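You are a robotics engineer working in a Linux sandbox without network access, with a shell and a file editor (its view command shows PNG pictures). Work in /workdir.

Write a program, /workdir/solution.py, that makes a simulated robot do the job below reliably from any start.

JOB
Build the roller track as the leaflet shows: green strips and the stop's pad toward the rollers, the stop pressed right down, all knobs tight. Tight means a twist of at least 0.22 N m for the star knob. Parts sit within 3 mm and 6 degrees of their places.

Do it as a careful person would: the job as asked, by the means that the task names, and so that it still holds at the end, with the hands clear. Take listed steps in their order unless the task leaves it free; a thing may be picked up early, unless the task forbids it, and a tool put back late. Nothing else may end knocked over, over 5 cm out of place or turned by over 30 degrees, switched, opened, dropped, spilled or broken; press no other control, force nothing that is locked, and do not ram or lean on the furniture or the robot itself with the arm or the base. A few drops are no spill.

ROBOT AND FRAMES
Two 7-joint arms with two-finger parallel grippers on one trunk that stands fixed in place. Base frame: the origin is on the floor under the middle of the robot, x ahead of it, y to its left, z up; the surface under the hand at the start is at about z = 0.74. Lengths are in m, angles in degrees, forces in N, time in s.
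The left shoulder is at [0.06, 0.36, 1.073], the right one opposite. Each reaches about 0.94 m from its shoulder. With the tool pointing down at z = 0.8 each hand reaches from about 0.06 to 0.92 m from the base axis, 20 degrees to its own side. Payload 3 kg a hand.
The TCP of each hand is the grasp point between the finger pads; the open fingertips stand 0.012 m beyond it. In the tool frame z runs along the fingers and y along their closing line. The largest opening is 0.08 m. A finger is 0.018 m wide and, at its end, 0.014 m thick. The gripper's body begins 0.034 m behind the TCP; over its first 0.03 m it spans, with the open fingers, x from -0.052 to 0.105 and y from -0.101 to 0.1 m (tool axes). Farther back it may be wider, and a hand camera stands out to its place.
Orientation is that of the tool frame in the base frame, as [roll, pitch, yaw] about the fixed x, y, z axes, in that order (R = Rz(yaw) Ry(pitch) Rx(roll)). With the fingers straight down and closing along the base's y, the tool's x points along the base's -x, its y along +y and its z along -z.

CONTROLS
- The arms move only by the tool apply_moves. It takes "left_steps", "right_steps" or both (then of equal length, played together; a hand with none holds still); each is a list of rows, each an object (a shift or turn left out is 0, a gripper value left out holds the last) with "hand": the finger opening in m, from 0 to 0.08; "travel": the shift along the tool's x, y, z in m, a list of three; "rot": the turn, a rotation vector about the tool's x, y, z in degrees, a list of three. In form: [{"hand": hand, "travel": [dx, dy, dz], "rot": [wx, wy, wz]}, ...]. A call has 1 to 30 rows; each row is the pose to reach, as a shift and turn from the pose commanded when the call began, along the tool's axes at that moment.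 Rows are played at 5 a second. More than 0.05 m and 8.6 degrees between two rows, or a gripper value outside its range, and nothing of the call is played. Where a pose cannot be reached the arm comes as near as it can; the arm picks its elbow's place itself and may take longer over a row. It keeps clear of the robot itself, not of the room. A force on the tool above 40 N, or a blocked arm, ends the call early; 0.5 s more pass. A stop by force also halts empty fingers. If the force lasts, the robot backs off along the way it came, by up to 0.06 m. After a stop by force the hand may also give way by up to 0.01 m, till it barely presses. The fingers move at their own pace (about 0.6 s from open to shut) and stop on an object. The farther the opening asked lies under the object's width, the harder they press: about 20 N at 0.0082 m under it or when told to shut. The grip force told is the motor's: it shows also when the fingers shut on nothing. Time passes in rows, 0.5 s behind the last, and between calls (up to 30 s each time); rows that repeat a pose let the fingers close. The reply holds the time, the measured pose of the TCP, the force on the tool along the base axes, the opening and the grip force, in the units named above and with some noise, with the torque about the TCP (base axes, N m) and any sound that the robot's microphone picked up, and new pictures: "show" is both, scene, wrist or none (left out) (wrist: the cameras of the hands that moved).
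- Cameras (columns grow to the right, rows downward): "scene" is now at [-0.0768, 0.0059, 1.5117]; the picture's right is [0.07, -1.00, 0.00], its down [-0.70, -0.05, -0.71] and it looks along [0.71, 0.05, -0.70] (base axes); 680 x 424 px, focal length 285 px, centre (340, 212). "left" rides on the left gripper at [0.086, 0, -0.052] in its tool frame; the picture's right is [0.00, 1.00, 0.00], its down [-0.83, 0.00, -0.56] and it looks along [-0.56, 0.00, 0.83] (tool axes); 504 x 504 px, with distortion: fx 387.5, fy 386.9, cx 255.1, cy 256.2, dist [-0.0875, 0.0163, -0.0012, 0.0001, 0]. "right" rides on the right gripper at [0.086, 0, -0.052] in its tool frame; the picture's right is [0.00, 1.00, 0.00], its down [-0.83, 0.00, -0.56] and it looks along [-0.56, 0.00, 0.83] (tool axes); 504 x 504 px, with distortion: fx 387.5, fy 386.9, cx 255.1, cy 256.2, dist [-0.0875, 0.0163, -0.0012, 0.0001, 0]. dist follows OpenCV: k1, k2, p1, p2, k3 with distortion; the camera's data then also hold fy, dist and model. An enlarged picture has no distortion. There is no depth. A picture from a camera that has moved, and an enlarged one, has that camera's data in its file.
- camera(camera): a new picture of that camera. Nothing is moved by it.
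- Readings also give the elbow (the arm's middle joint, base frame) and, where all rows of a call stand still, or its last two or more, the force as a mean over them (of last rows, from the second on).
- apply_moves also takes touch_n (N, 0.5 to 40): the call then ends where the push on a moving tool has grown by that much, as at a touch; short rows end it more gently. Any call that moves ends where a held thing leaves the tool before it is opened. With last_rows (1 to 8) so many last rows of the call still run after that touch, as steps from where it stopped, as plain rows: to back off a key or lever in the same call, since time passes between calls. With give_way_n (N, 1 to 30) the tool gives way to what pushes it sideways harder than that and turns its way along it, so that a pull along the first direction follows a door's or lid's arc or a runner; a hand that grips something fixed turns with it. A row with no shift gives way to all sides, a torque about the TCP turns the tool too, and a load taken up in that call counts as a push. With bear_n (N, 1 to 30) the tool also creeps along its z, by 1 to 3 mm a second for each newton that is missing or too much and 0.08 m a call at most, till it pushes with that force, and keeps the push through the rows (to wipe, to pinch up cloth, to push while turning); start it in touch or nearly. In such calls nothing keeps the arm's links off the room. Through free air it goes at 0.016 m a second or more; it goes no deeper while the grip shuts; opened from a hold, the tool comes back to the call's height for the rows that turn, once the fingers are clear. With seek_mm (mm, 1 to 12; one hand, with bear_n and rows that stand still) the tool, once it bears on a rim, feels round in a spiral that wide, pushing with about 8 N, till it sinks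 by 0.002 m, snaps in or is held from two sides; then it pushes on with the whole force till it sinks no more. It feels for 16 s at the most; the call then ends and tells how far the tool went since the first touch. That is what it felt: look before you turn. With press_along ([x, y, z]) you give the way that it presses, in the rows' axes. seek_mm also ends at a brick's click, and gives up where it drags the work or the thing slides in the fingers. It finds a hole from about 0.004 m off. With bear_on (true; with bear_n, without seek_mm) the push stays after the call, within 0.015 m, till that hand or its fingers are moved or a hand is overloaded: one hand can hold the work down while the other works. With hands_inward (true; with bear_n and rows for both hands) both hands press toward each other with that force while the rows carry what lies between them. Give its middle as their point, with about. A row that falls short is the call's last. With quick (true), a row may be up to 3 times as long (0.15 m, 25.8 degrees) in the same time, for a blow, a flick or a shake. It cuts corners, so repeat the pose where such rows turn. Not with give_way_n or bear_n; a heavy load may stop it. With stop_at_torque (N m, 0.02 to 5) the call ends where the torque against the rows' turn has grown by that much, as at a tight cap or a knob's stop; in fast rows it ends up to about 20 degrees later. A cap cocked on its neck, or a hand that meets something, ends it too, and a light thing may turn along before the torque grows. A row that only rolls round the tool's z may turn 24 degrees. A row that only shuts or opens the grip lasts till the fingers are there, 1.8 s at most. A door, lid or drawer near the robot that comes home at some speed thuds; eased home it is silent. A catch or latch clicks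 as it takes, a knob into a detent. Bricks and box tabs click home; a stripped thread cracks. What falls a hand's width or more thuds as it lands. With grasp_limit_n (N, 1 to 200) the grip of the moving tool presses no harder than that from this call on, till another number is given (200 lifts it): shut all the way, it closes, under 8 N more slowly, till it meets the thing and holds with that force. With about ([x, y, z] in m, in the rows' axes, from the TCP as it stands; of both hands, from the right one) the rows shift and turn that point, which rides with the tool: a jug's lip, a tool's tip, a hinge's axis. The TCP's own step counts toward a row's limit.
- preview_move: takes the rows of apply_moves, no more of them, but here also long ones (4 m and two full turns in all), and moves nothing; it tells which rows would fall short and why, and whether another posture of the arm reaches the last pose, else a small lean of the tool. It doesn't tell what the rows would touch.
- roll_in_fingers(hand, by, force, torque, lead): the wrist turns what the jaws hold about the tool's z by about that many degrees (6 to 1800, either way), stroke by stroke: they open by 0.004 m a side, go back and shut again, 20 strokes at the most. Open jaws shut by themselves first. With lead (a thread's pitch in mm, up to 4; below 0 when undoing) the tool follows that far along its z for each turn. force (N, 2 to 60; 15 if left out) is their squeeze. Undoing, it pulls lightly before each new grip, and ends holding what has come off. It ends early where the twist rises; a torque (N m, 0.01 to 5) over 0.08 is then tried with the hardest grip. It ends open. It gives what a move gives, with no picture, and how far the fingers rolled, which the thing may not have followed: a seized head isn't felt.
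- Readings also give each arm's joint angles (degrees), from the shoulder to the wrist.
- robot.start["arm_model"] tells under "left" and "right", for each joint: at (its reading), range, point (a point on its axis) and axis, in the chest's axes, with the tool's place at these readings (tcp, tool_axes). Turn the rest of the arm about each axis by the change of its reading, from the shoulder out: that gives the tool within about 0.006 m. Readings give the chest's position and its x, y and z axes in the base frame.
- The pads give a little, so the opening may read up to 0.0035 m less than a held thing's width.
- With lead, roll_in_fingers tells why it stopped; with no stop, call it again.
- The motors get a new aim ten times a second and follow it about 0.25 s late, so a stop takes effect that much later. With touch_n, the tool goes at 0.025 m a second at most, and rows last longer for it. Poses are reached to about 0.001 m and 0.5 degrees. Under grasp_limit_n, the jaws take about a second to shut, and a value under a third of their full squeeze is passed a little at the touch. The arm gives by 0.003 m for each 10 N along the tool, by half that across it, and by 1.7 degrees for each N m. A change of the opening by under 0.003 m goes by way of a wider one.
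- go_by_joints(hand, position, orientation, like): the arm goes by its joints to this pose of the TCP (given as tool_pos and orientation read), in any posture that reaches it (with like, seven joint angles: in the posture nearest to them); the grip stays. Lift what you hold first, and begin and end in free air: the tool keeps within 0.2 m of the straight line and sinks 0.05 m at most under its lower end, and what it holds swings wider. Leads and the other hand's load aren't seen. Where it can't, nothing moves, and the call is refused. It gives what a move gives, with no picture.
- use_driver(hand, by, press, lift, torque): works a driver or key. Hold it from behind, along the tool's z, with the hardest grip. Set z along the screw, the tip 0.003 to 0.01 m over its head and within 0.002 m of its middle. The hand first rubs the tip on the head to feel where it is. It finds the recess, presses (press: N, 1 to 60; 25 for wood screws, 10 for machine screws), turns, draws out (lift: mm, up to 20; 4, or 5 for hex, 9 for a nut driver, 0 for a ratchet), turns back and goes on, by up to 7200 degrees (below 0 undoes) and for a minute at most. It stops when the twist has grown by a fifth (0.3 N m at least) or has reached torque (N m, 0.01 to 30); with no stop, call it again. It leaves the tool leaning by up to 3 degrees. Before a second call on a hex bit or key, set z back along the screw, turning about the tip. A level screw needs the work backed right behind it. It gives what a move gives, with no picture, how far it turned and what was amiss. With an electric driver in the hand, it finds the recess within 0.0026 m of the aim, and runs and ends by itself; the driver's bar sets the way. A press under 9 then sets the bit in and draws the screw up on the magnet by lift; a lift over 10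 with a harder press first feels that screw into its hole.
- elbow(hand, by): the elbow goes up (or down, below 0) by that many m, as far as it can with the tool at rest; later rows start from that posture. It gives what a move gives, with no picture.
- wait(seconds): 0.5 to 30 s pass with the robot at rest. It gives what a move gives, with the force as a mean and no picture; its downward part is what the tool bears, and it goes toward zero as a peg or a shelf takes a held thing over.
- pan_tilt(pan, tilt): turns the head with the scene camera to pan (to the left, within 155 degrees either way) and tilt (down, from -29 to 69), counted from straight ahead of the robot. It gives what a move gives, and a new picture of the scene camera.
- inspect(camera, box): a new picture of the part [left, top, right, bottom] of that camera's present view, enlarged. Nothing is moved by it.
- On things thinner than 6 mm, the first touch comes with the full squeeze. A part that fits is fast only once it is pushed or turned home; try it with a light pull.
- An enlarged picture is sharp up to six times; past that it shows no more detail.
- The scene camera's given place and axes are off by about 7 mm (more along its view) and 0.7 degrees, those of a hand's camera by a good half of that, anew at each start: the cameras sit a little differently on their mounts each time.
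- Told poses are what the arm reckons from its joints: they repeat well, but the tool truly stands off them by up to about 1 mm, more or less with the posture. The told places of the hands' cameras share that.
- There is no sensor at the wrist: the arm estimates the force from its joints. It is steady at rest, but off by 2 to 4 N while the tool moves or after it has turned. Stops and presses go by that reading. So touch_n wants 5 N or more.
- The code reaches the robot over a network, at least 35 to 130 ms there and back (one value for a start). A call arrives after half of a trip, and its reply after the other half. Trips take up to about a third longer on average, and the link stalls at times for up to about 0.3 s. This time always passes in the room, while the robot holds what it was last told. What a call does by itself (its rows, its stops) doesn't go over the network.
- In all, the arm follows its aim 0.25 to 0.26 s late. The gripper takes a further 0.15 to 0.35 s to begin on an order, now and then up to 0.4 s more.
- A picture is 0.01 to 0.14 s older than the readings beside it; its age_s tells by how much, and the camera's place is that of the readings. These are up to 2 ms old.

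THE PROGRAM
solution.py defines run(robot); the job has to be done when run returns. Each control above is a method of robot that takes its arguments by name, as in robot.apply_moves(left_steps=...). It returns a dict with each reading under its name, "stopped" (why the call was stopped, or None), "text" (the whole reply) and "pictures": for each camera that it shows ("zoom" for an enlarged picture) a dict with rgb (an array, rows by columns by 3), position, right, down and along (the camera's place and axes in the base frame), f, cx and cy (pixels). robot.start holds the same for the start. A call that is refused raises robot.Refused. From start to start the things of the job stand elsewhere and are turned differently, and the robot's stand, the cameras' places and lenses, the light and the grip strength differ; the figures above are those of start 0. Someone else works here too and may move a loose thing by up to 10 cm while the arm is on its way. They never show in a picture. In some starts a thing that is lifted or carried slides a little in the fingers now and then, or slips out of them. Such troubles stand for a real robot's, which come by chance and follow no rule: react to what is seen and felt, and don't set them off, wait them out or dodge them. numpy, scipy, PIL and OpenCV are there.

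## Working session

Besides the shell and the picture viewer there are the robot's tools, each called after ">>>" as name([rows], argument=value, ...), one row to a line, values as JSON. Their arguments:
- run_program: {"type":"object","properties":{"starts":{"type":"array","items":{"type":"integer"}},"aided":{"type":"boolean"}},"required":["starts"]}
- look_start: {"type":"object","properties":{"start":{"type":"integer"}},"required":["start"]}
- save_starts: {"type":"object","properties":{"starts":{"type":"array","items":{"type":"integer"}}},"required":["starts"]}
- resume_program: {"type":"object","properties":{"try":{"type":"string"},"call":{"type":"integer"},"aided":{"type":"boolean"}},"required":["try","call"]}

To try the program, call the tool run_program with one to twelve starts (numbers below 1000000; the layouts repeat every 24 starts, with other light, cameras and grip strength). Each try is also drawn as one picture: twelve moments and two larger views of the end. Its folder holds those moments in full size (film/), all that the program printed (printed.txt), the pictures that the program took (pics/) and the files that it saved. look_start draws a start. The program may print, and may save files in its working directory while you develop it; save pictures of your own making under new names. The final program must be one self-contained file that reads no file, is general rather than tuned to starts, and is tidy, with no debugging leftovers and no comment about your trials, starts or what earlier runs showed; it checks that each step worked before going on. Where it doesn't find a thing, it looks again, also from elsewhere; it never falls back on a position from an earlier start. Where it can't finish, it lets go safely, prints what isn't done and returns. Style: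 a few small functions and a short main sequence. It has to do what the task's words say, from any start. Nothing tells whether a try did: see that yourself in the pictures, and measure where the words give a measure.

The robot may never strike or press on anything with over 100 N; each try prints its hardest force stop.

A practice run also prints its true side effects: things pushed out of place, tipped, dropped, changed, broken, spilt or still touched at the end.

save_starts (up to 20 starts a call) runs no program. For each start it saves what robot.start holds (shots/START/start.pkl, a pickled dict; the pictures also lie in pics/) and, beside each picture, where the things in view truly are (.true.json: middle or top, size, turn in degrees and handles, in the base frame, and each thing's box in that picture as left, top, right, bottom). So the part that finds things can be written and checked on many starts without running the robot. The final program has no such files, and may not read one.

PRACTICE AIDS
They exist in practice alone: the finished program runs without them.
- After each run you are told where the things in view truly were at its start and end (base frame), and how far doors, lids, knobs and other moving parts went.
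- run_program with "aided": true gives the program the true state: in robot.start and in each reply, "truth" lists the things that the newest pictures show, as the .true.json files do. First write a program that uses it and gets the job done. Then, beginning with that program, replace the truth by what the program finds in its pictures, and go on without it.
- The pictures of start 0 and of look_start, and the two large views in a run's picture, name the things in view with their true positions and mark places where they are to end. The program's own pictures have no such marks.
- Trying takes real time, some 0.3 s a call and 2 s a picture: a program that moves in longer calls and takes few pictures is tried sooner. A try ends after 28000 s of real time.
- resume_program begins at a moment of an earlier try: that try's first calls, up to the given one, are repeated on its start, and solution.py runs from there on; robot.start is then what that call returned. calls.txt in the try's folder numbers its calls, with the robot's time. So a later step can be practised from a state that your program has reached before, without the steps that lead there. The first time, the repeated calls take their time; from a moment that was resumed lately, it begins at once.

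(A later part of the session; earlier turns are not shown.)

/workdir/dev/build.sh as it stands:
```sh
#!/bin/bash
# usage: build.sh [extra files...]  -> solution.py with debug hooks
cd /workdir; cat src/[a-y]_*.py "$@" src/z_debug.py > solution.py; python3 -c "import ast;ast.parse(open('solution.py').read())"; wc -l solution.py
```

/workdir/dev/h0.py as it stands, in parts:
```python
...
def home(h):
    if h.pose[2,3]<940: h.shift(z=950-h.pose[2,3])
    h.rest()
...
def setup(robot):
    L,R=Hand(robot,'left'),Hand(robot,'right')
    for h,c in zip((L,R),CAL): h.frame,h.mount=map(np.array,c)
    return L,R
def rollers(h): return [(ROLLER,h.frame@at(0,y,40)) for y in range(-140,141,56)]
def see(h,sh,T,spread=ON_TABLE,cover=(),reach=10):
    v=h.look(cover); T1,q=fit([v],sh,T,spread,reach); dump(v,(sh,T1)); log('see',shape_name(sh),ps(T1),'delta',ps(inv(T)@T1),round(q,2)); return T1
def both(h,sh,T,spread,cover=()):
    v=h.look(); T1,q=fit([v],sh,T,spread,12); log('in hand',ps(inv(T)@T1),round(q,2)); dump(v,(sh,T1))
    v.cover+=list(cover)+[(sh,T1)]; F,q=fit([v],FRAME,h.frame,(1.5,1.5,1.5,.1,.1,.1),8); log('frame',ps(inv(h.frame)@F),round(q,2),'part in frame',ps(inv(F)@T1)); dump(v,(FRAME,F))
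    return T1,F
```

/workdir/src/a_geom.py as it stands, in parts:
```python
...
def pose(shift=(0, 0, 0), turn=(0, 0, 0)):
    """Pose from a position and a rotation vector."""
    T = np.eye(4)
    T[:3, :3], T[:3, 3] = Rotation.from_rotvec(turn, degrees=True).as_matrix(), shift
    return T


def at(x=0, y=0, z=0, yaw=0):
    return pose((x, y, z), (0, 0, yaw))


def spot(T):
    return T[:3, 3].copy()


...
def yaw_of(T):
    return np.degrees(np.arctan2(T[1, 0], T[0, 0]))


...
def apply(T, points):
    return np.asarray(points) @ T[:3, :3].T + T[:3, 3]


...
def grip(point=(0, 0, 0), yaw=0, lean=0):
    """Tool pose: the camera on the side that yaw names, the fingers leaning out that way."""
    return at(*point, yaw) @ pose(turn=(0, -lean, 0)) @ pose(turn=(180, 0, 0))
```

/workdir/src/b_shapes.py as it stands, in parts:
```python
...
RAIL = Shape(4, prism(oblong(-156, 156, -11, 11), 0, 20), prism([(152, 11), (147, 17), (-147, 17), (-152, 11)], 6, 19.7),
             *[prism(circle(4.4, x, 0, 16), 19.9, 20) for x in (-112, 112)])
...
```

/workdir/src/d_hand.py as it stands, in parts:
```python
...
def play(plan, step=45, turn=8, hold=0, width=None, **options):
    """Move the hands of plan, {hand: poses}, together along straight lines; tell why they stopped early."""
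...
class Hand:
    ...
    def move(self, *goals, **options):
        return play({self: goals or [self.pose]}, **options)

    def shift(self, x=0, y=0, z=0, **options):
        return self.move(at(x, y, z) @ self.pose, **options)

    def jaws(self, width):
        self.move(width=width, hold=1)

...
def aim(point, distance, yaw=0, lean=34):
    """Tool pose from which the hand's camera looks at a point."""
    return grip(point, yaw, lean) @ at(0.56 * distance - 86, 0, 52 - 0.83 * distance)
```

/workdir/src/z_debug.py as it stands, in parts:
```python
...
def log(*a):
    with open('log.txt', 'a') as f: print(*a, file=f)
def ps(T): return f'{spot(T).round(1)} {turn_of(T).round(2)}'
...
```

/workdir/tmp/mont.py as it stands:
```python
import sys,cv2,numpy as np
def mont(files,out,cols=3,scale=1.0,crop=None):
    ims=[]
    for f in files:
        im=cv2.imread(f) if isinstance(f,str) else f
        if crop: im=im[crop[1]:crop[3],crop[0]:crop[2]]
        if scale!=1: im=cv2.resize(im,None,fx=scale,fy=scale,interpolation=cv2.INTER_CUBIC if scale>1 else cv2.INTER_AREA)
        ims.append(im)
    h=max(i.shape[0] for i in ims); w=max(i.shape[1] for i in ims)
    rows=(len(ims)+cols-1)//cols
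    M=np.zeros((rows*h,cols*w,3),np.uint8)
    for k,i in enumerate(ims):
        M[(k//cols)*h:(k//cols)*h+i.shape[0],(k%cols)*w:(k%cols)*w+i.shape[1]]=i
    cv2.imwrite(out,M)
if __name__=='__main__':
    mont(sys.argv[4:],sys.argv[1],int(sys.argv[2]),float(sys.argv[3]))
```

View /workdir/tmp/a.png

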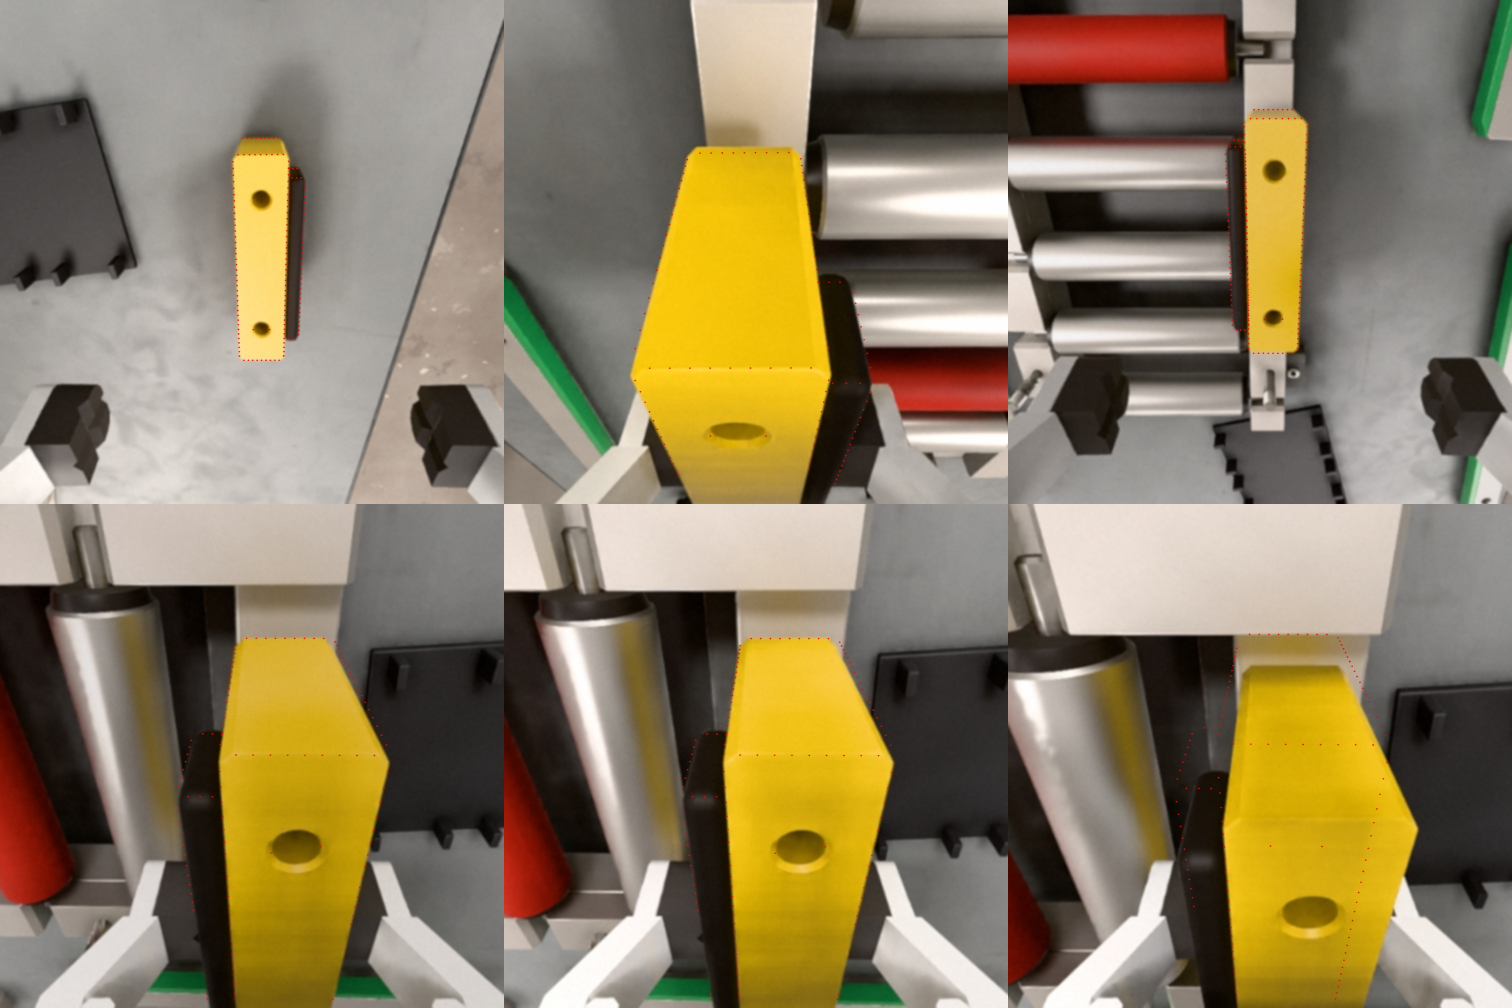

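```bash
cd /workdir && tail -4 runs/010_start0/calls.txt; cat > dev/m3.py <<'E'
def pick(h,sh,T,yaw,lean,point,width):
    h.move(aim(apply(T,point),330,yaw_of(T)+yaw,25),width=80,hold=1); T=see(h,sh,T)
    G=grip(apply(T,point),yaw_of(T)+yaw,lean)
    h.move(at(z=45)@G,width=width); h.move(G,step=10,touch_n=10); h.jaws(0); return inv(h.pose)@T
def run(robot):
    L,R=setup(robot)
    R.jaws(55); R.shift(z=70); home(R)
    h=R; held=pick(h,RAIL,at(603,-182,740,-92),0,0,(0,3,16),55)
    h.shift(z=110,step=25); S=h.frame@at(-79,0,50,-90)
    h.move(at(z=60)@S@inv(held),step=30); h.move(at(z=36)@S@inv(held),step=10,hold=1)
    L.move(aim(apply(L.frame,(-79,112,85)),170,20,20),width=80,hold=1)
    rel=inv(h.frame)@h.pose@held
    both(L,RAIL,L.frame@rel,(3,2,2,1,1,1),rollers(L))
    T,F=both(h,RAIL,h.pose@held,(.1,2,.5,.1,.3,1),rollers(h))
    S=F@at(-79,0,50,-90)
    for z in (34,32):
        h.move(at(z=z)@S@inv(held),hold=1); log('now',ps(inv(S)@h.pose@held))
    h.shift(z=-34,step=2,touch_n=8); log('now',ps(inv(S)@h.pose@held))
    h.move(hold=10,bear_n=10); log('now',ps(inv(S)@h.pose@held))
    both(L,RAIL,L.frame@inv(F)@h.pose@held,(3,2,2,1,1,1),rollers(L))
    h.jaws(45); h.shift(z=70); home(R); home(L)
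    h=L; held=pick(h,RAIL,at(551,191,740,-85),180,0,(0,3,16),55)
    h.shift(z=110,step=25); S=at(630,12,739.5,75)
    h.move(grip((630,60,865),180),at(z=110)@S@inv(held),step=30); h.move(at(z=10)@S@inv(held),step=20); h.shift(z=-14,step=4,touch_n=7); h.jaws(50); h.shift(z=60)
    h.move(aim(spot(S),330,180,25),width=80,hold=1); T=see(h,RAIL,S); log('REL',ps(inv(h.frame)@T)); home(L)
E
dev/build.sh dev/h0.py dev/m3.py
```

```text
143 217.4 s apply_moves
144 217.6 s camera
145 220.6 s apply_moves
146 220.7 s camera
429 solution.py
```

>>> resume_program(try="010_start0", call=143, aided=true)

```text
start 0: the program ran to its end; ended at 243 s after 15 calls; force stops 0; side effects: rt rail1 is still touched; picture: runs/011_start0/film.png
truly, at the start (base frame, m): steel roller middle [0.714, 0.352, 0.76], turned -75.0 degrees; steel roller middle [0.743, 0.24, 0.76], turned -75.0 degrees; steel roller middle [0.813, -0.245, 0.76], turned -86.0 degrees; steel roller middle [0.817, -0.303, 0.76], turned -86.0 degrees; brake roller middle [0.729, 0.296, 0.76], turned -75.0 degrees; steel roller middle [0.82, -0.361, 0.76], turned -86.0 degrees; guide rail middle [0.554, 0.192, 0.75], turned -85.0 degrees; guide rail middle [0.606, -0.182, 0.75], turned -92.0 degrees; star knob middle [0.702, -0.508, 0.751], turned -118.0 degrees; star knob middle [0.66, -0.434, 0.751], turned -118.0 degrees; star knob middle [0.783, -0.434, 0.751], turned -103.0 degrees; star knob middle [0.901, -0.448, 0.751], turned -125.0 degrees; end stop middle [0.723, 0.467, 0.766], turned -83.0 degrees; roller cradle middle [0.729, 0.296, 0.749], turned -75.0 degrees; roller cradle middle [0.817, -0.303, 0.749], turned -86.0 degrees
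truly, at the end (base frame, m): steel roller middle [0.827, 0.152, 0.78], turned -90.0 degrees; steel roller middle [0.828, 0.096, 0.78], turned -90.0 degrees; steel roller middle [0.826, 0.04, 0.78], turned -90.0 degrees; steel roller middle [0.827, -0.016, 0.78], turned -90.0 degrees; brake roller middle [0.829, -0.072, 0.78], turned -90.0 degrees; steel roller middle [0.827, -0.128, 0.78], turned -90.0 degrees; guide rail middle [0.554, 0.192, 0.75], turned -85.0 degrees; guide rail middle [0.751, 0.012, 0.836], turned -90.0 degrees; end stop middle [0.827, -0.174, 0.802], turned -90.0 degrees; roller cradle middle [0.729, 0.295, 0.749], turned -75.0 degrees; leaflet middle [1.064, 0.1, 0.873], turned -93.0 degrees; roller cradle middle [0.817, -0.302, 0.749], turned -86.0 degrees
Traceback (most recent call last):
  File "solution.py", line 427, in run
    try: _run(Counting(robot))
         ~~~~^^^^^^^^^^^^^^^^^
  File "solution.py", line 369, in run
    L.move(aim(apply(L.frame,(-79,112,85)),170,20,20),width=80,hold=1)
    ~~~~~~^^^^^^^^^^^^^^^^^^^^^^^^^^^^^^^^^^^^^^^^^^^^^^^^^^^^^^^^^^^^
  File "solution.py", line 306, in move
    return play({self: goals or [self.pose]}, **options)
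  File "solution.py", line 286, in play
    raise Trouble("a pose is out of reach")
<run_path>.Trouble: a pose is out of reach
```

```bash
cd /workdir && cut -c1-200 runs/011_start0/log.txt | awk 'NR>5'; python3 tmp/mont.py tmp/a.png 3 0.5 $(ls runs/011_start0/o_* | sed -n '1,2p;4p;6p;8,9p')
```

```text
  #6 r 227.2 [ 619.6 -399.7 1000.1] yaw -89.9 lean 0.2 F [ 1.5 -0.9 -1.7] M [ 0.04  0.16 -0.1 ] w 55.1 0.1 q [ -7   7   3 121   0  52 -94]  
  #7 r 229.2 [ 607. -178.  999.] yaw -92.2 lean 25.1 F [ 1.3 -2.  -2.6] M [-0.05  0.21 -0.36] w 80.1 0.1 q [ 14  16  12 108 -27  71 -50]  
see RAIL [ 603.2 -180.8  739.8] [  0.02  -0.05 -92.42] delta [-1.2  0.1 -0.2] [ 0.05 -0.02 -0.42] 1.0
  #9 r 231.2 [ 606.  -181.1  800.8] yaw -92.6 lean 0.3 F [ 0.1 -0.9 -0.8] M [-0.06  0.04  0.02] w 55.1 0.0 q [  3  31  14 121 -15  30 -59]  
  #10 r 233.6 [ 606.  -180.1  755.4] yaw -92.2 lean 0.4 F [ 0.  -0.1  1. ] M [ 0.03  0.01 -0.22] w 55.1 0.3 q [  4  37  12 119 -17  26 -58]  
  #11 r 235.0 [ 605.  -180.4  755.6] yaw -92.2 lean 0.2 F [ 0.4 -1.6  0. ] M [ 0.35  0.15 -0.01] w 27.4 19.7 q [  6  37  11 119 -16  25 -59]  
  #12 r 236.7 [ 605.9 -180.9  865.4] yaw -92.2 lean 0.2 F [ 1.  -0.4 -3.3] M [ 0.02  0.12 -0.15] w 27.4 20.1 q [  1  23  17 122 -10  36 -62]  
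  #13 r 239.1 [750.2  13.4 865.6] yaw -89.9 lean 0.6 F [ 1.3 -1.1 -2.4] M [-0.06  0.04 -0.01] w 27.4 19.6 q [ 20  61  15  55 -14  66 -57]  
  #14 r 240.5 [750.8  13.3 841.5] yaw -90.0 lean 0.5 F [ 1.5 -2.2 -0.7] M [ 0.28  0.21 -0.06] w 27.4 20.4 q [ 20  63  15  55 -14  64 -56]  
  #15 l 243.1 [712.9 153.7 923.4] yaw 29.8 lean 17.5 F [-0.2  0.1  0.3] M [ 0.13 -0.1   0.26] w 79.9 0.1 q [   9   29   11  105  -29   37 -111]  {'left hand out of reach, approached as far as the arm 
Traceback (most recent call last):
  File "solution.py", line 427, in run
    try: _run(Counting(robot))
         ~~~~^^^^^^^^^^^^^^^^^
  File "solution.py", line 369, in run
    L.move(aim(apply(L.frame,(-79,112,85)),170,20,20),width=80,hold=1)
    ~~~~~~^^^^^^^^^^^^^^^^^^^^^^^^^^^^^^^^^^^^^^^^^^^^^^^^^^^^^^^^^^^^
  File "solution.py", line 306, in move
    return play({self: goals or [self.pose]}, **options)
  File "solution.py", line 286, in play
    raise Trouble("a pose is out of reach")
<run_path>.Trouble: a pose is out of reach
```

View /workdir/tmp/a.png

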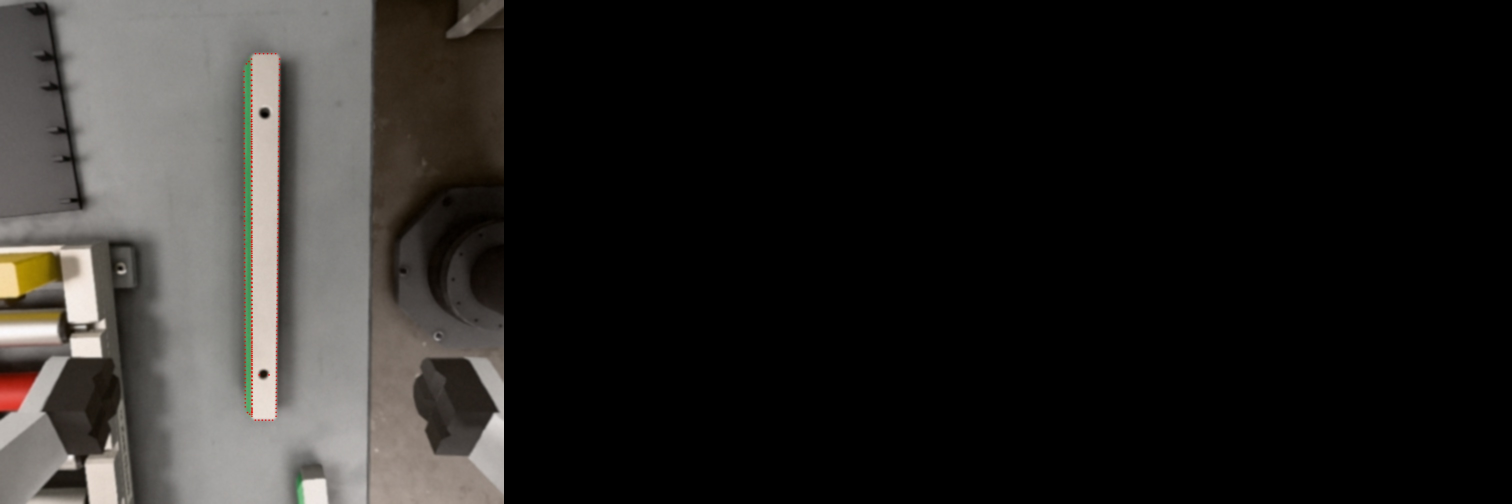

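```bash
cd /workdir && grep -o "{'left hand.*" runs/011_start0/log.txt; sed -i 's/(-79,112,85)),170,20,20)/(-79,150,85)),220,90,0)/' dev/m3.py; dev/build.sh dev/h0.py dev/m3.py
```

```text
{'left hand out of reach, approached as far as the arm can': 'row 9 (row 9: the arm would meet the other arm; short by 0.012 m and 3.0 degrees)'}
429 solution.py
```

>>> resume_program(try="010_start0", call=143, aided=true)

```text
start 0: the program ran to its end; ended at 288 s after 41 calls; force stops 0; side effects: none; picture: runs/012_start0/film.png
truly, at the start (base frame, m): steel roller middle [0.714, 0.352, 0.76], turned -75.0 degrees; steel roller middle [0.743, 0.24, 0.76], turned -75.0 degrees; steel roller middle [0.813, -0.245, 0.76], turned -86.0 degrees; steel roller middle [0.817, -0.303, 0.76], turned -86.0 degrees; brake roller middle [0.729, 0.296, 0.76], turned -75.0 degrees; steel roller middle [0.82, -0.361, 0.76], turned -86.0 degrees; guide rail middle [0.554, 0.192, 0.75], turned -85.0 degrees; guide rail middle [0.606, -0.182, 0.75], turned -92.0 degrees; star knob middle [0.702, -0.508, 0.751], turned -118.0 degrees; star knob middle [0.66, -0.434, 0.751], turned -118.0 degrees; star knob middle [0.783, -0.434, 0.751], turned -103.0 degrees; star knob middle [0.901, -0.448, 0.751], turned -125.0 degrees; end stop middle [0.723, 0.467, 0.766], turned -83.0 degrees; roller cradle middle [0.729, 0.296, 0.749], turned -75.0 degrees; roller cradle middle [0.817, -0.303, 0.749], turned -86.0 degrees
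truly, at the end (base frame, m): steel roller middle [0.827, 0.152, 0.78], turned -90.0 degrees; steel roller middle [0.828, 0.096, 0.78], turned -90.0 degrees; steel roller middle [0.826, 0.04, 0.78], turned -90.0 degrees; steel roller middle [0.827, -0.016, 0.78], turned -90.0 degrees; brake roller middle [0.829, -0.072, 0.78], turned -90.0 degrees; steel roller middle [0.827, -0.128, 0.78], turned -90.0 degrees; guide rail middle [0.628, 0.012, 0.75], turned 76.0 degrees; guide rail middle [0.751, 0.012, 0.8], turned -90.0 degrees; star knob middle [0.702, -0.508, 0.751], turned -118.0 degrees; star knob middle [0.66, -0.434, 0.751], turned -118.0 degrees; star knob middle [0.783, -0.434, 0.751], turned -103.0 degrees; star knob middle [0.901, -0.448, 0.751], turned -125.0 degrees; end stop middle [0.827, -0.174, 0.802], turned -90.0 degrees; roller cradle middle [0.729, 0.295, 0.749], turned -75.0 degrees; roller cradle middle [0.817, -0.302, 0.749], turned -86.0 degrees
```

```bash
cd /workdir && cut -c1-200 runs/012_start0/log.txt | awk 'NR>13'; python3 tmp/mont.py tmp/a.png 3 0.5 $(ls runs/012_start0/o_* | sed -n '2,4p;6p;8,9p')
```

```text
  #14 r 240.3 [751.3  13.2 841.5] yaw -90.4 lean 0.4 F [-0.4 -1.5 -1.6] M [ 0.14 -0.02  0.07] w 27.4 19.5 q [ 20  63  15  55 -14  63 -56]  
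  #15 l 242.5 [747.4 197.3 955. ] yaw 90.0 lean 0.2 F [ 1.2  1.  -1.1] M [-0.07  0.03 -0.07] w 79.9 0.1 q [  7  34   8  87  -5  59 -74]  
in hand [ 0.8  1.4 -0.2] [-0.17 -0.09 -0.16] 0.7
frame [ 0.1 -0.1  0.2] [-0.01  0.    0.01] 0.49 part in frame [-78.4   0.2  86.3] [ -0.16  -0.08 -90.22]
in hand [-0.   1.1 -0.3] [ 0.    0.05 -0.13] 0.74
frame [0. 0. 0.] [-0.  0.  0.] 0.0 part in frame [-78.5   0.9  86.4] [  0.07  -0.1  -90.17]
  #18 r 244.4 [752.4  12.3 838.1] yaw -90.4 lean 0.4 F [-0.3  0.3 -1.5] M [-0.15 -0.21  0.01] w 27.4 19.7 q [ 20  64  15  54 -14  64 -56]  
now [ 0.1  0.4 33.3] [-0.39 -0.17 -0.04]
  #19 r 245.4 [751.5  12.3 836.4] yaw -90.4 lean 0.8 F [-0.2  0.7 -2. ] M [-0.22 -0.06 -0.01] w 27.4 19.7 q [ 20  63  15  56 -14  62 -56]  
now [-0.1 -0.4 31.6] [ 0.11  0.43 -0.04]
  #20 r 249.6 [751.3  12.5 804.8] yaw -90.1 lean 0.4 F [ 0.4 -1.1  1.4] M [0.   0.09 0.29] w 27.4 20.7 q [ 21  66  14  54 -15  61 -56]  
now [-0.1 -0.5  0. ] [ 0.11 -0.08  0.26]
  #21 r 252.4 [751.4  12.5 804.8] yaw -90.1 lean 0.4 F [-4.4 -3.5  8.7] M [-0.04  0.04  0.26] w 27.4 19.9 q [ 21  66  14  54 -15  61 -56]  
now [-0.1 -0.4  0. ] [ 0.11 -0.08  0.26]
in hand [1.  0.9 1.1] [-0.12 -0.85 -0.34] 0.54
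frame [0.1 0.1 0.3] [-0.02 -0.01 -0.01] 0.39 part in frame [-78.5  -1.1  50.9] [ -0.72  -0.7  -90.07]
  #23 r 255.1 [751.1  12.4 804.9] yaw -90.2 lean 0.4 F [ 0.8 -1.2 -1.6] M [0.18 0.14 0.15] w 45.4 0.0 q [ 20  66  14  54 -15  61 -56]  
  #24 r 256.1 [751.8  11.3 869. ] yaw -90.2 lean 0.4 F [ 1.2 -0.8 -3. ] M [-0.02  0.26  0.13] w 45.4 0.0 q [ 20  60  15  56 -14  65 -56]  
  #25 r 257.2 [751.6  11.9 950.5] yaw -90.2 lean 0.4 F [-0.1 -1.1 -1.8] M [0.17 0.06 0.17] w 45.4 0.1 q [ 20  55  16  53 -13  73 -57]  
  #26 r 259.9 [ 619.7 -400.1  999.6] yaw -89.9 lean 0.3 F [ 1.2 -1.3 -0.9] M [0.08 0.19 0.11] w 45.4 0.0 q [ -6   7   2 121   0  52 -94]  
  #27 l 261.7 [ 619.6  400.5 1000.1] yaw 90.1 lean 0.1 F [ 1.7 -0.7 -1.5] M [ 0.1   0.22 -0.22] w 79.9 0.0 q [ -8   7   4 121   0  52 -94]  
  #28 l 263.6 [554.2 186.6 998.2] yaw 95.1 lean 25.3 F [ 1.6  0.3 -1. ] M [-0.02  0.23 -0.02] w 79.9 0.1 q [ 11   8  16 119 -25  70 -46]  
see RAIL [550.4 189.8 739.8] [ -0.     0.   -85.36] delta [ 1.2 -0.7 -0.2] [-0.    0.   -0.36] 0.99
  #30 l 265.5 [553.9 189.4 800.8] yaw 94.3 lean 0.2 F [ 1.1 -0.6  0.4] M [ 0.32  0.23 -0.02] w 54.9 0.0 q [  4  25  14 132 -14  24 -57]  
  #31 l 268.0 [553.  189.9 756. ] yaw 94.6 lean 0.3 F [-1.1  0.8  0.2] M [-0.08 -0.14 -0.05] w 54.9 0.1 q [  6  32  11 130 -17  20 -54]  
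  #32 l 269.4 [553.  189.9 755.9] yaw 94.6 lean 0.2 F [-0.6  0.7  0. ] M [-0.1  -0.04 -0.08] w 27.4 19.5 q [  6  32  11 130 -17  20 -54]  
  #33 l 271.0 [552.4 190.2 865.8] yaw 94.6 lean 0.3 F [ 0.2 -0.5 -3. ] M [ 0.06  0.13 -0.13] w 27.4 20.3 q [  0  16  18 133  -9  32 -60]  
  #34 l 275.9 [627.9  12.8 865.4] yaw -105.4 lean 0.3 F [ 0.7  2.6 -1.6] M [-0.1   0.94 -0.27] w 27.4 19.9 q [ 40  35  -9 100   7  45 102]  
  #35 l 277.5 [628.5  12.5 766.1] yaw -104.9 lean 0.3 F [ 1.7  1.9 -0.1] M [ 0.08  1.06 -0.06] w 27.4 20.0 q [ 39  46  -8  98   9  36 101]  
  #36 l 279.2 [628.6  12.1 755.8] yaw -104.4 lean 0.2 F [-0.6  0.  -3. ] M [ 0.06  0.13 -0.02] w 27.4 20.0 q [ 38  48  -8  97   9  36 102] stopped in row 4 (left hand): the force on the tool changed b
  #37 l 280.6 [627.7  12.  756. ] yaw -104.4 lean 0.2 F [-0.8 -0.3 -1.1] M [0.17 0.1  0.07] w 50.3 0.0 q [ 39  47  -8  97   9  36 102]  
  #38 l 281.6 [627.4  12.8 815.2] yaw -104.4 lean 0.2 F [ 0.1 -0.2 -2.4] M [0.17 0.16 0.05] w 50.3 0.1 q [ 40  40  -9 100   8  40 102]  
  #39 l 284.5 [634.6  12.5 983.2] yaw 180.0 lean 24.9 F [-0.7 -3.1 -2.1] M [ 0.09 -0.34 -0.33] w 80.1 0.1 q [22 43 10 66  6 93 29]  
see RAIL [629.8   9.9 739.6] [-0.04 -0.04 75.71] delta [-2.  -0.4  0.1] [-0.06 -0.01  0.71] 0.82
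REL [-195.9   -0.1   -0.8] [-0.06 -0.1  75.65]
  #41 l 288.4 [ 620.   399.9 1000. ] yaw 89.9 lean 0.3 F [-1.4 -2.4 -2.9] M [ 0.07 -0.82  0.09] w 80.1 0.1 q [ -8   7   4 121   0  52 -94]  
```

View /workdir/tmp/a.png

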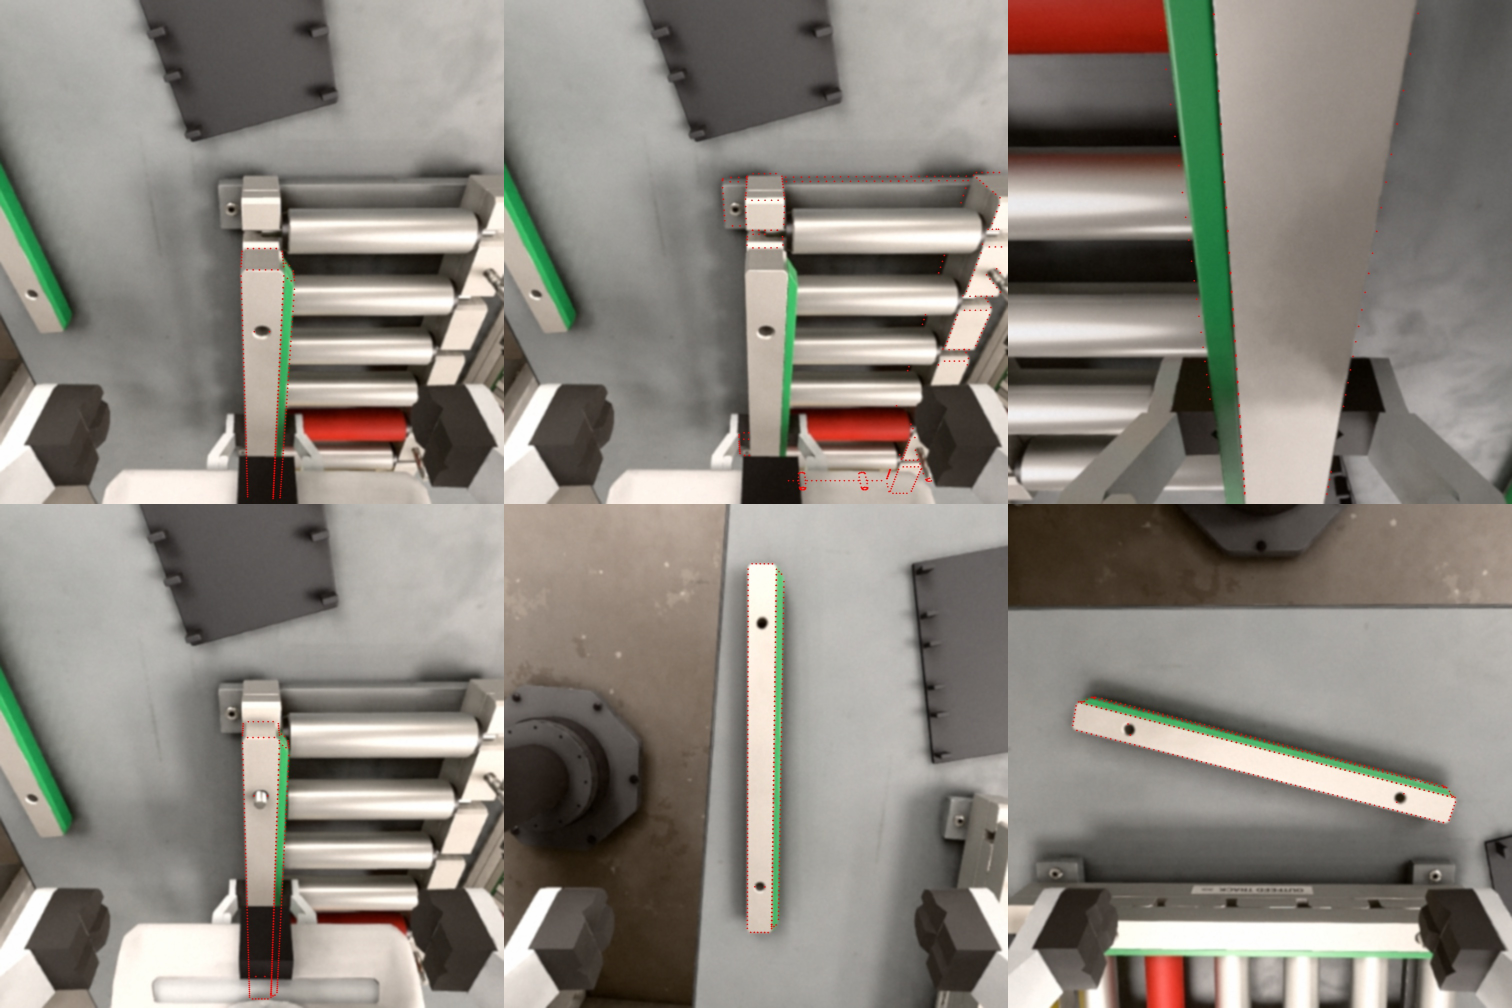

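```bash
cd /workdir && tail -1 runs/012_start0/calls.txt; cat > dev/m4.py <<'E'
def end_grip(h,out):
    s=h.sign
    return grip((s*(156+out),1,12),-90,30)@pose(turn=(-16*s,0,0))@at(0,40*s,-12)
def run(robot):
    L,R=setup(robot); H=(L,R)
    rel=at(-195.9,-0.1,-0.3,75.65)
    def go(rel,out,**k): return play({h:[h.frame@rel@end_grip(h,out)] for h in H},**k)
    go(at(z=100)@rel,10,width=80,hold=1)
    T={h:see(h,RAIL,h.frame@rel,(3,3,1,.3,.3,.5)) for h in H}
    play({h:[at(z=30)@T[h]@end_grip(h,8)] for h in H})
    play({h:[T[h]@end_grip(h,8)] for h in H},step=10,touch_n=10)
    for out in (1,-1,-2,-3):
        play({h:[T[h]@end_grip(h,out)] for h in H},step=3,hold=2) if out==1 else play({h:[pose(-h.sign*T[h][:3,0]*1.3)@h.pose] for h in H},hold=2)
        log('gap',[round(spot(inv(T[h])@h.pose@at(0,-40*h.sign,12))[0],1) for h in H])
    held={h:inv(h.pose)@T[h] for h in H}
    play({h:[at(z=20)@h.pose] for h in H},step=5)
    for h in H: see(h,RAIL,h.pose@held[h],(3,3,3,3,1,1))
    play({h:[at(z=85)@h.pose] for h in H},step=15)
    S=at(79,0,50,90)
    D=L.frame@at(z=55)@S@inv(L.pose@held[L])
    play({h:[D@h.pose] for h in H},step=15)
    play({h:[at(z=-19)@h.pose] for h in H},step=5,hold=1)
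    for h in H:
        log('model',ps(inv(S)@inv(h.frame)@h.pose@held[h])); both(h,RAIL,h.pose@held[h],(3,3,3,3,1,1),rollers(h))
    robot.inspect(camera='scene',box=[280,120,440,220])
E
dev/build.sh dev/h0.py dev/m4.py
```

```text
184 288.4 s go_by_joints
429 solution.py
```

>>> resume_program(try="012_start0", call=184, aided=true)

```text
start 0: the program ran to its end; ended at 314 s after 20 calls; force stops 0; side effects: none; picture: runs/013_start0/film.png
truly, at the start (base frame, m): steel roller middle [0.714, 0.352, 0.76], turned -75.0 degrees; steel roller middle [0.743, 0.24, 0.76], turned -75.0 degrees; steel roller middle [0.813, -0.245, 0.76], turned -86.0 degrees; steel roller middle [0.817, -0.303, 0.76], turned -86.0 degrees; brake roller middle [0.729, 0.296, 0.76], turned -75.0 degrees; steel roller middle [0.82, -0.361, 0.76], turned -86.0 degrees; guide rail middle [0.554, 0.192, 0.75], turned -85.0 degrees; guide rail middle [0.606, -0.182, 0.75], turned -92.0 degrees; star knob middle [0.702, -0.508, 0.751], turned -118.0 degrees; star knob middle [0.66, -0.434, 0.751], turned -118.0 degrees; star knob middle [0.783, -0.434, 0.751], turned -103.0 degrees; star knob middle [0.901, -0.448, 0.751], turned -125.0 degrees; end stop middle [0.723, 0.467, 0.766], turned -83.0 degrees; roller cradle middle [0.729, 0.296, 0.749], turned -75.0 degrees; roller cradle middle [0.817, -0.303, 0.749], turned -86.0 degrees
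truly, at the end (base frame, m): steel roller middle [0.827, 0.152, 0.78], turned -90.0 degrees; steel roller middle [0.828, 0.096, 0.78], turned -90.0 degrees; steel roller middle [0.826, 0.04, 0.78], turned -90.0 degrees; steel roller middle [0.827, -0.016, 0.78], turned -90.0 degrees; brake roller middle [0.829, -0.072, 0.78], turned -90.0 degrees; steel roller middle [0.827, -0.128, 0.78], turned -90.0 degrees; guide rail middle [0.575, 0.087, 0.75], turned 76.0 degrees; guide rail middle [0.751, 0.012, 0.8], turned -90.0 degrees; star knob middle [0.66, -0.434, 0.751], turned -118.0 degrees; star knob middle [0.783, -0.434, 0.751], turned -103.0 degrees; end stop middle [0.827, -0.174, 0.802], turned -90.0 degrees; leaflet middle [1.064, 0.1, 0.873], turned -93.0 degrees; roller cradle middle [0.817, -0.302, 0.749], turned -86.0 degrees; roller cradle middle [0.729, 0.295, 0.749], turned -75.0 degrees
```

```bash
cd /workdir && cut -c1-200 runs/013_start0/log.txt | awk 'NR>2'; python3 tmp/mont.py tmp/a.png 3 0.5 $(ls runs/013_start0/o_* | sed -n '3,4p;6p;8p') runs/013_start0/pics/*zoom.png
```

```text
  #3 l 294.3 [650.4 140.  871.5] yaw -14.2 lean 33.6 F [-3.9 -0.1 -2.5] M [-0.38 -1.31  0.46] w 80.1 0.0 q [ -18   33   36  128  -10   -4 -181]  
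  #3 r 294.3 [ 587.2 -109.9  871.4] yaw -14.8 lean 33.6 F [-0.4 -0.9  0.4] M [0.19 0.09 0.25] w 80.1 0.1 q [  37   25  -21  120 -111   -6  -36]  
see RAIL [629.5   9.5 740.1] [ 0.05  0.06 75.68] delta [-0.5  0.2 -0. ] [ 0.03 -0.01 -0.03] 1.0
see RAIL [631.5  11.8 739.8] [ 0.23  0.05 75.36] delta [-1.7 -0.1 -0.1] [0.01 0.   0.01] 0.99
  #6 l 295.9 [649.3 137.6 801.3] yaw -14.2 lean 33.5 F [-3.1  0.  -2.2] M [-0.01 -1.22  0.45] w 80.1 0.1 q [ -11   42   27  125  -12  -11 -180]  
  #6 r 295.9 [ 587.5 -110.7  801.3] yaw -14.8 lean 33.6 F [ 0.  -1.2 -0.8] M [ 0.28 -0.04  0.38] w 80.1 0.1 q [  19   33    1  116 -130    3  -21]  
  #7 l 297.7 [649.3 137.6 771.7] yaw -14.2 lean 33.5 F [ 0.2  0.  -0.7] M [-0.08 -0.05 -0.18] w 80.1 0.0 q [  -9   46   25  123  -13  -14 -181]  
  #7 r 297.7 [ 587.3 -109.7  771.1] yaw -14.7 lean 33.6 F [0.1 1.2 0.4] M [-0.12 -0.07 -0.06] w 80.1 0.0 q [  15   37    5  114 -135    6  -18]  
  #8 l 299.4 [647.6 130.5 771.5] yaw -14.1 lean 33.6 F [-0.1  0.7 -2.1] M [-0.18 -0.16 -0.13] w 80.1 0.0 q [  -7   46   24  123  -12  -14 -180]  
  #8 r 299.4 [ 588.3 -102.7  770.8] yaw -14.7 lean 33.6 F [-0.1  1.1 -0.5] M [-0.02 -0.25 -0.16] w 80.1 0.1 q [  17   38    4  113 -133    6  -18]  
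gap [np.float64(156.9), np.float64(-156.8)]
  #9 l 300.6 [647.6 129.2 771.6] yaw -14.1 lean 33.5 F [ 0.3  0.  -2.4] M [-0.22 -0.16  0.05] w 80.1 0.1 q [  -7   46   24  123  -12  -14 -180]  
  #9 r 300.6 [ 588.  -101.8  771.1] yaw -14.7 lean 33.6 F [ 0.7 -0.7 -0.8] M [ 0.   -0.05  0.02] w 80.1 0.1 q [  17   38    4  113 -133    6  -19]  
gap [np.float64(155.6), np.float64(-156.0)]
  #10 l 301.8 [647.  128.2 771.7] yaw -14.1 lean 33.5 F [ 0.5  0.  -2.3] M [-0.2   0.22  0.16] w 80.1 0.1 q [  -7   46   24  123  -12  -14 -180]  
  #10 r 301.8 [ 589.  -100.7  770.6] yaw -14.7 lean 33.6 F [ 0.3  0.1 -0.9] M [-0.07 -0.16 -0.07] w 80.1 0.0 q [  17   38    4  113 -132    6  -19]  
gap [np.float64(154.5), np.float64(-154.7)]
  #11 l 303.0 [646.9 126.6 771.6] yaw -14.1 lean 33.5 F [ 0.6  0.6 -1.8] M [-0.21  0.12  0.  ] w 80.1 0.0 q [  -7   46   24  123  -12  -14 -180]  
  #11 r 303.0 [589.  -99.5 771. ] yaw -14.7 lean 33.6 F [0.6 0.7 0. ] M [-0.02 -0.1  -0.13] w 80.1 0.0 q [  17   38    4  113 -132    6  -19]  
gap [np.float64(152.9), np.float64(-153.5)]
  #12 l 304.7 [646.9 126.7 791.7] yaw -14.2 lean 33.6 F [-0.9  0.3 -1.2] M [-0.1   0.09 -0.07] w 80.1 0.0 q [  -8   43   25  124  -12  -12 -179]  
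  #12 r 304.7 [589.5 -99.1 790.4] yaw -14.7 lean 33.6 F [ 0.1  0.8 -0.5] M [ 0.03 -0.07 -0.15] w 80.1 0.1 q [  19   35    1  114 -129    4  -22]  
see RAIL [630.    9.4 759.9] [ 0.05  0.19 75.38] delta [-0.  -0.7 -0.3] [ 0.17  0.1  -0.2 ] 0.01
see RAIL [632.   12.2 759.2] [ 0.23  0.05 75.36] delta [-0.  0.  0.] [-0. -0. -0.] 0.0
  #15 l 306.8 [646.  125.9 876.4] yaw -14.6 lean 33.6 F [-1.9  0.9 -1.3] M [-0.23 -0.23 -0.06] w 80.1 0.1 q [ -16   32   36  129   -3   -4 -185]  
  #15 r 306.8 [589.3 -99.5 875.4] yaw -14.4 lean 33.3 F [ 0.6 -0.3 -1.6] M [ 0.01 -0.04 -0.14] w 80.1 0.0 q [ 42  25 -26 123 -95  -7 -50]  
  #16 l 311.7 [893.  129.3 878.4] yaw 0.4 lean 33.3 F [-1.8 -0.2 -2. ] M [-0.18 -0.18  0.  ] w 80.1 0.1 q [   5   62   16   63   -6   24 -170]  
  #16 r 311.7 [ 895.7 -103.1  877.1] yaw 0.5 lean 33.1 F [-0.4  0.8 -0.3] M [-0.06 -0.19 -0.16] w 80.1 0.0 q [  -4   71   38   56  -39   31 -156]  
  #17 l 313.3 [892.8 129.6 858.9] yaw 0.3 lean 33.3 F [-0.6 -0.4  0.1] M [-0.19  0.13  0.  ] w 80.1 0.0 q [   5   64   16   62   -7   23 -170]  
  #17 r 313.3 [ 895.9 -103.3  857.6] yaw 0.4 lean 33.3 F [-1.1  0.8  0.8] M [-0.02 -0.25 -0.03] w 80.1 0.1 q [  -4   73   37   54  -39   30 -156]  
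model [ 1.7 -0.7 36.5] [ 0.03 -0.35  0.22]
in hand [-0.7  0.8  0.2] [ 0.23 -0.07  0.18] 0.06
frame [-0.1 -0.2 -0.4] [-0.01  0.02 -0.01] 0.87 part in frame [79.   1.2 87.1] [ 0.53 -0.15 90.4 ]
model [ 3.1 -1.3 36.2] [0.14 0.39 0.56]
in hand [-0.1 -4.4 -0.7] [ 0.13  0.07 -0.37] 0.19
frame [ 0.1  0.4 -0.1] [0.   0.02 0.04] 0.81 part in frame [84.6  2.6 85.7] [-0.17  0.56 90.15]
```

View /workdir/tmp/a.png

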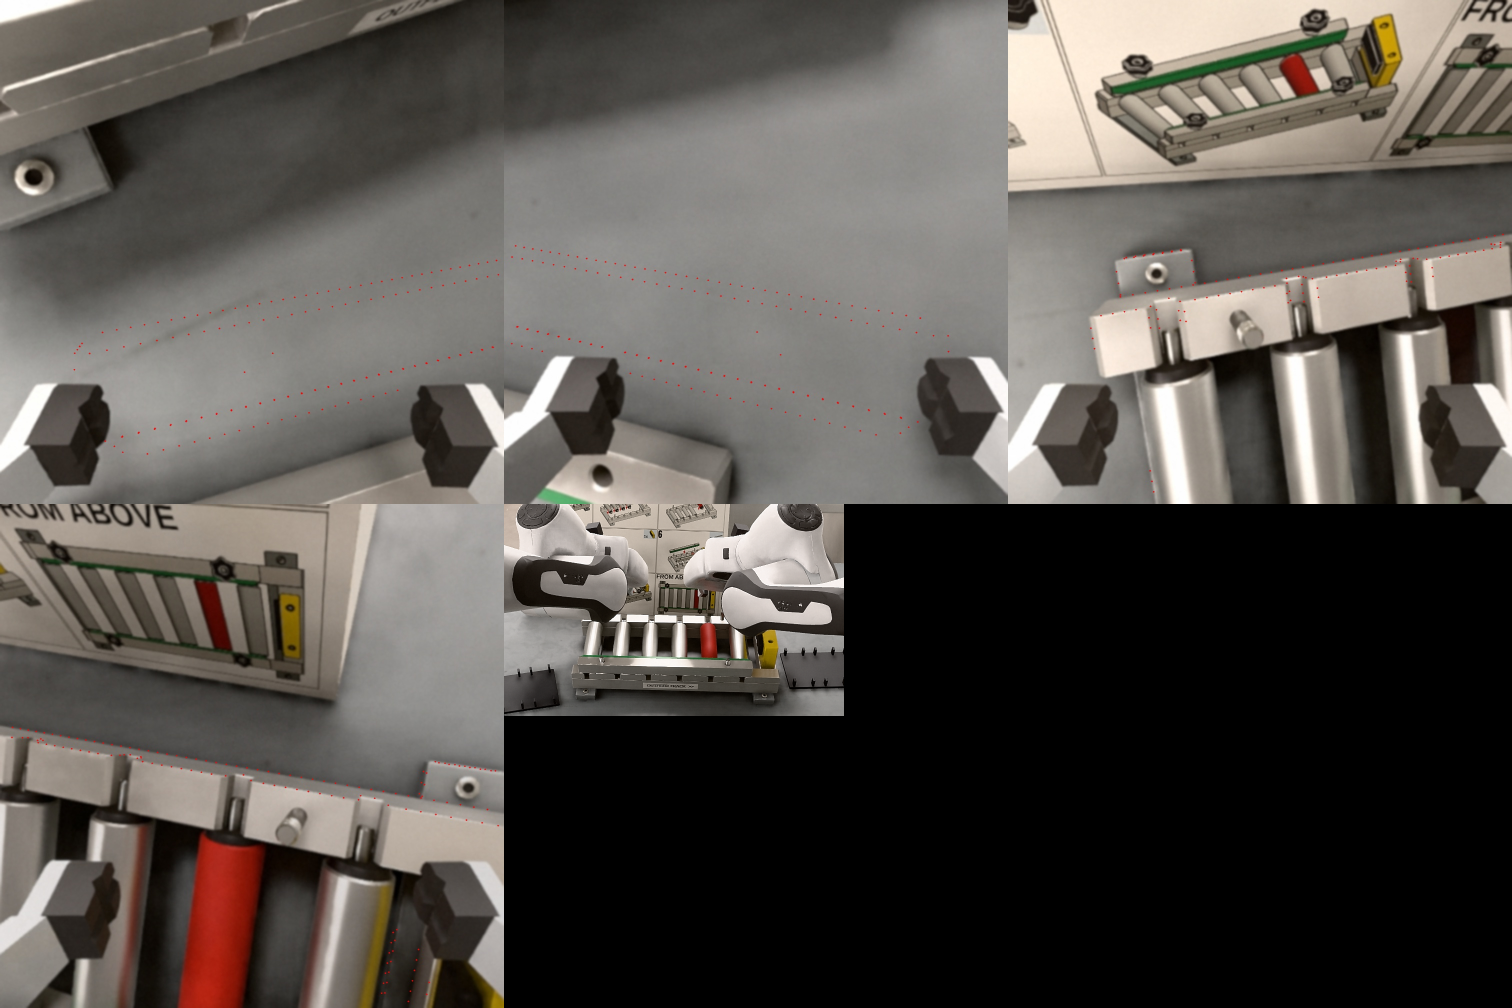

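```bash
cd /workdir && sed -i 's/rel=at(-195.9,-0.1,-0.3,75.65)/rel=at(-249,74.3,-0.3,75.65); play({h:[at(z=100)@h.pose] for h in H})/' dev/m4.py; dev/build.sh dev/h0.py dev/m4.py
```

```text
429 solution.py
```

>>> resume_program(try="013_start0", call=191, aided=true)

```text
start 0: the program ran to its end; ended at 326 s after 21 calls; force stops 0; side effects: none; picture: runs/014_start0/film.png
truly, at the start (base frame, m): steel roller middle [0.714, 0.352, 0.76], turned -75.0 degrees; steel roller middle [0.743, 0.24, 0.76], turned -75.0 degrees; steel roller middle [0.813, -0.245, 0.76], turned -86.0 degrees; steel roller middle [0.817, -0.303, 0.76], turned -86.0 degrees; brake roller middle [0.729, 0.296, 0.76], turned -75.0 degrees; steel roller middle [0.82, -0.361, 0.76], turned -86.0 degrees; guide rail middle [0.554, 0.192, 0.75], turned -85.0 degrees; guide rail middle [0.606, -0.182, 0.75], turned -92.0 degrees; star knob middle [0.702, -0.508, 0.751], turned -118.0 degrees; star knob middle [0.66, -0.434, 0.751], turned -118.0 degrees; star knob middle [0.783, -0.434, 0.751], turned -103.0 degrees; star knob middle [0.901, -0.448, 0.751], turned -125.0 degrees; end stop middle [0.723, 0.467, 0.766], turned -83.0 degrees; roller cradle middle [0.729, 0.296, 0.749], turned -75.0 degrees; roller cradle middle [0.817, -0.303, 0.749], turned -86.0 degrees
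truly, at the end (base frame, m): steel roller middle [0.827, 0.152, 0.78], turned -90.0 degrees; steel roller middle [0.828, 0.096, 0.78], turned -90.0 degrees; steel roller middle [0.826, 0.04, 0.78], turned -90.0 degrees; steel roller middle [0.827, -0.016, 0.78], turned -90.0 degrees; brake roller middle [0.829, -0.072, 0.78], turned -90.0 degrees; steel roller middle [0.827, -0.128, 0.78], turned -90.0 degrees; guide rail middle [0.604, 0.08, 0.75], turned 81.0 degrees; guide rail middle [0.751, 0.012, 0.8], turned -90.0 degrees; star knob middle [0.66, -0.434, 0.751], turned -118.0 degrees; star knob middle [0.783, -0.434, 0.751], turned -103.0 degrees; end stop middle [0.827, -0.174, 0.802], turned -90.0 degrees; leaflet middle [1.064, 0.1, 0.873], turned -93.0 degrees; roller cradle middle [0.817, -0.302, 0.749], turned -86.0 degrees; roller cradle middle [0.729, 0.295, 0.749], turned -75.0 degrees
```

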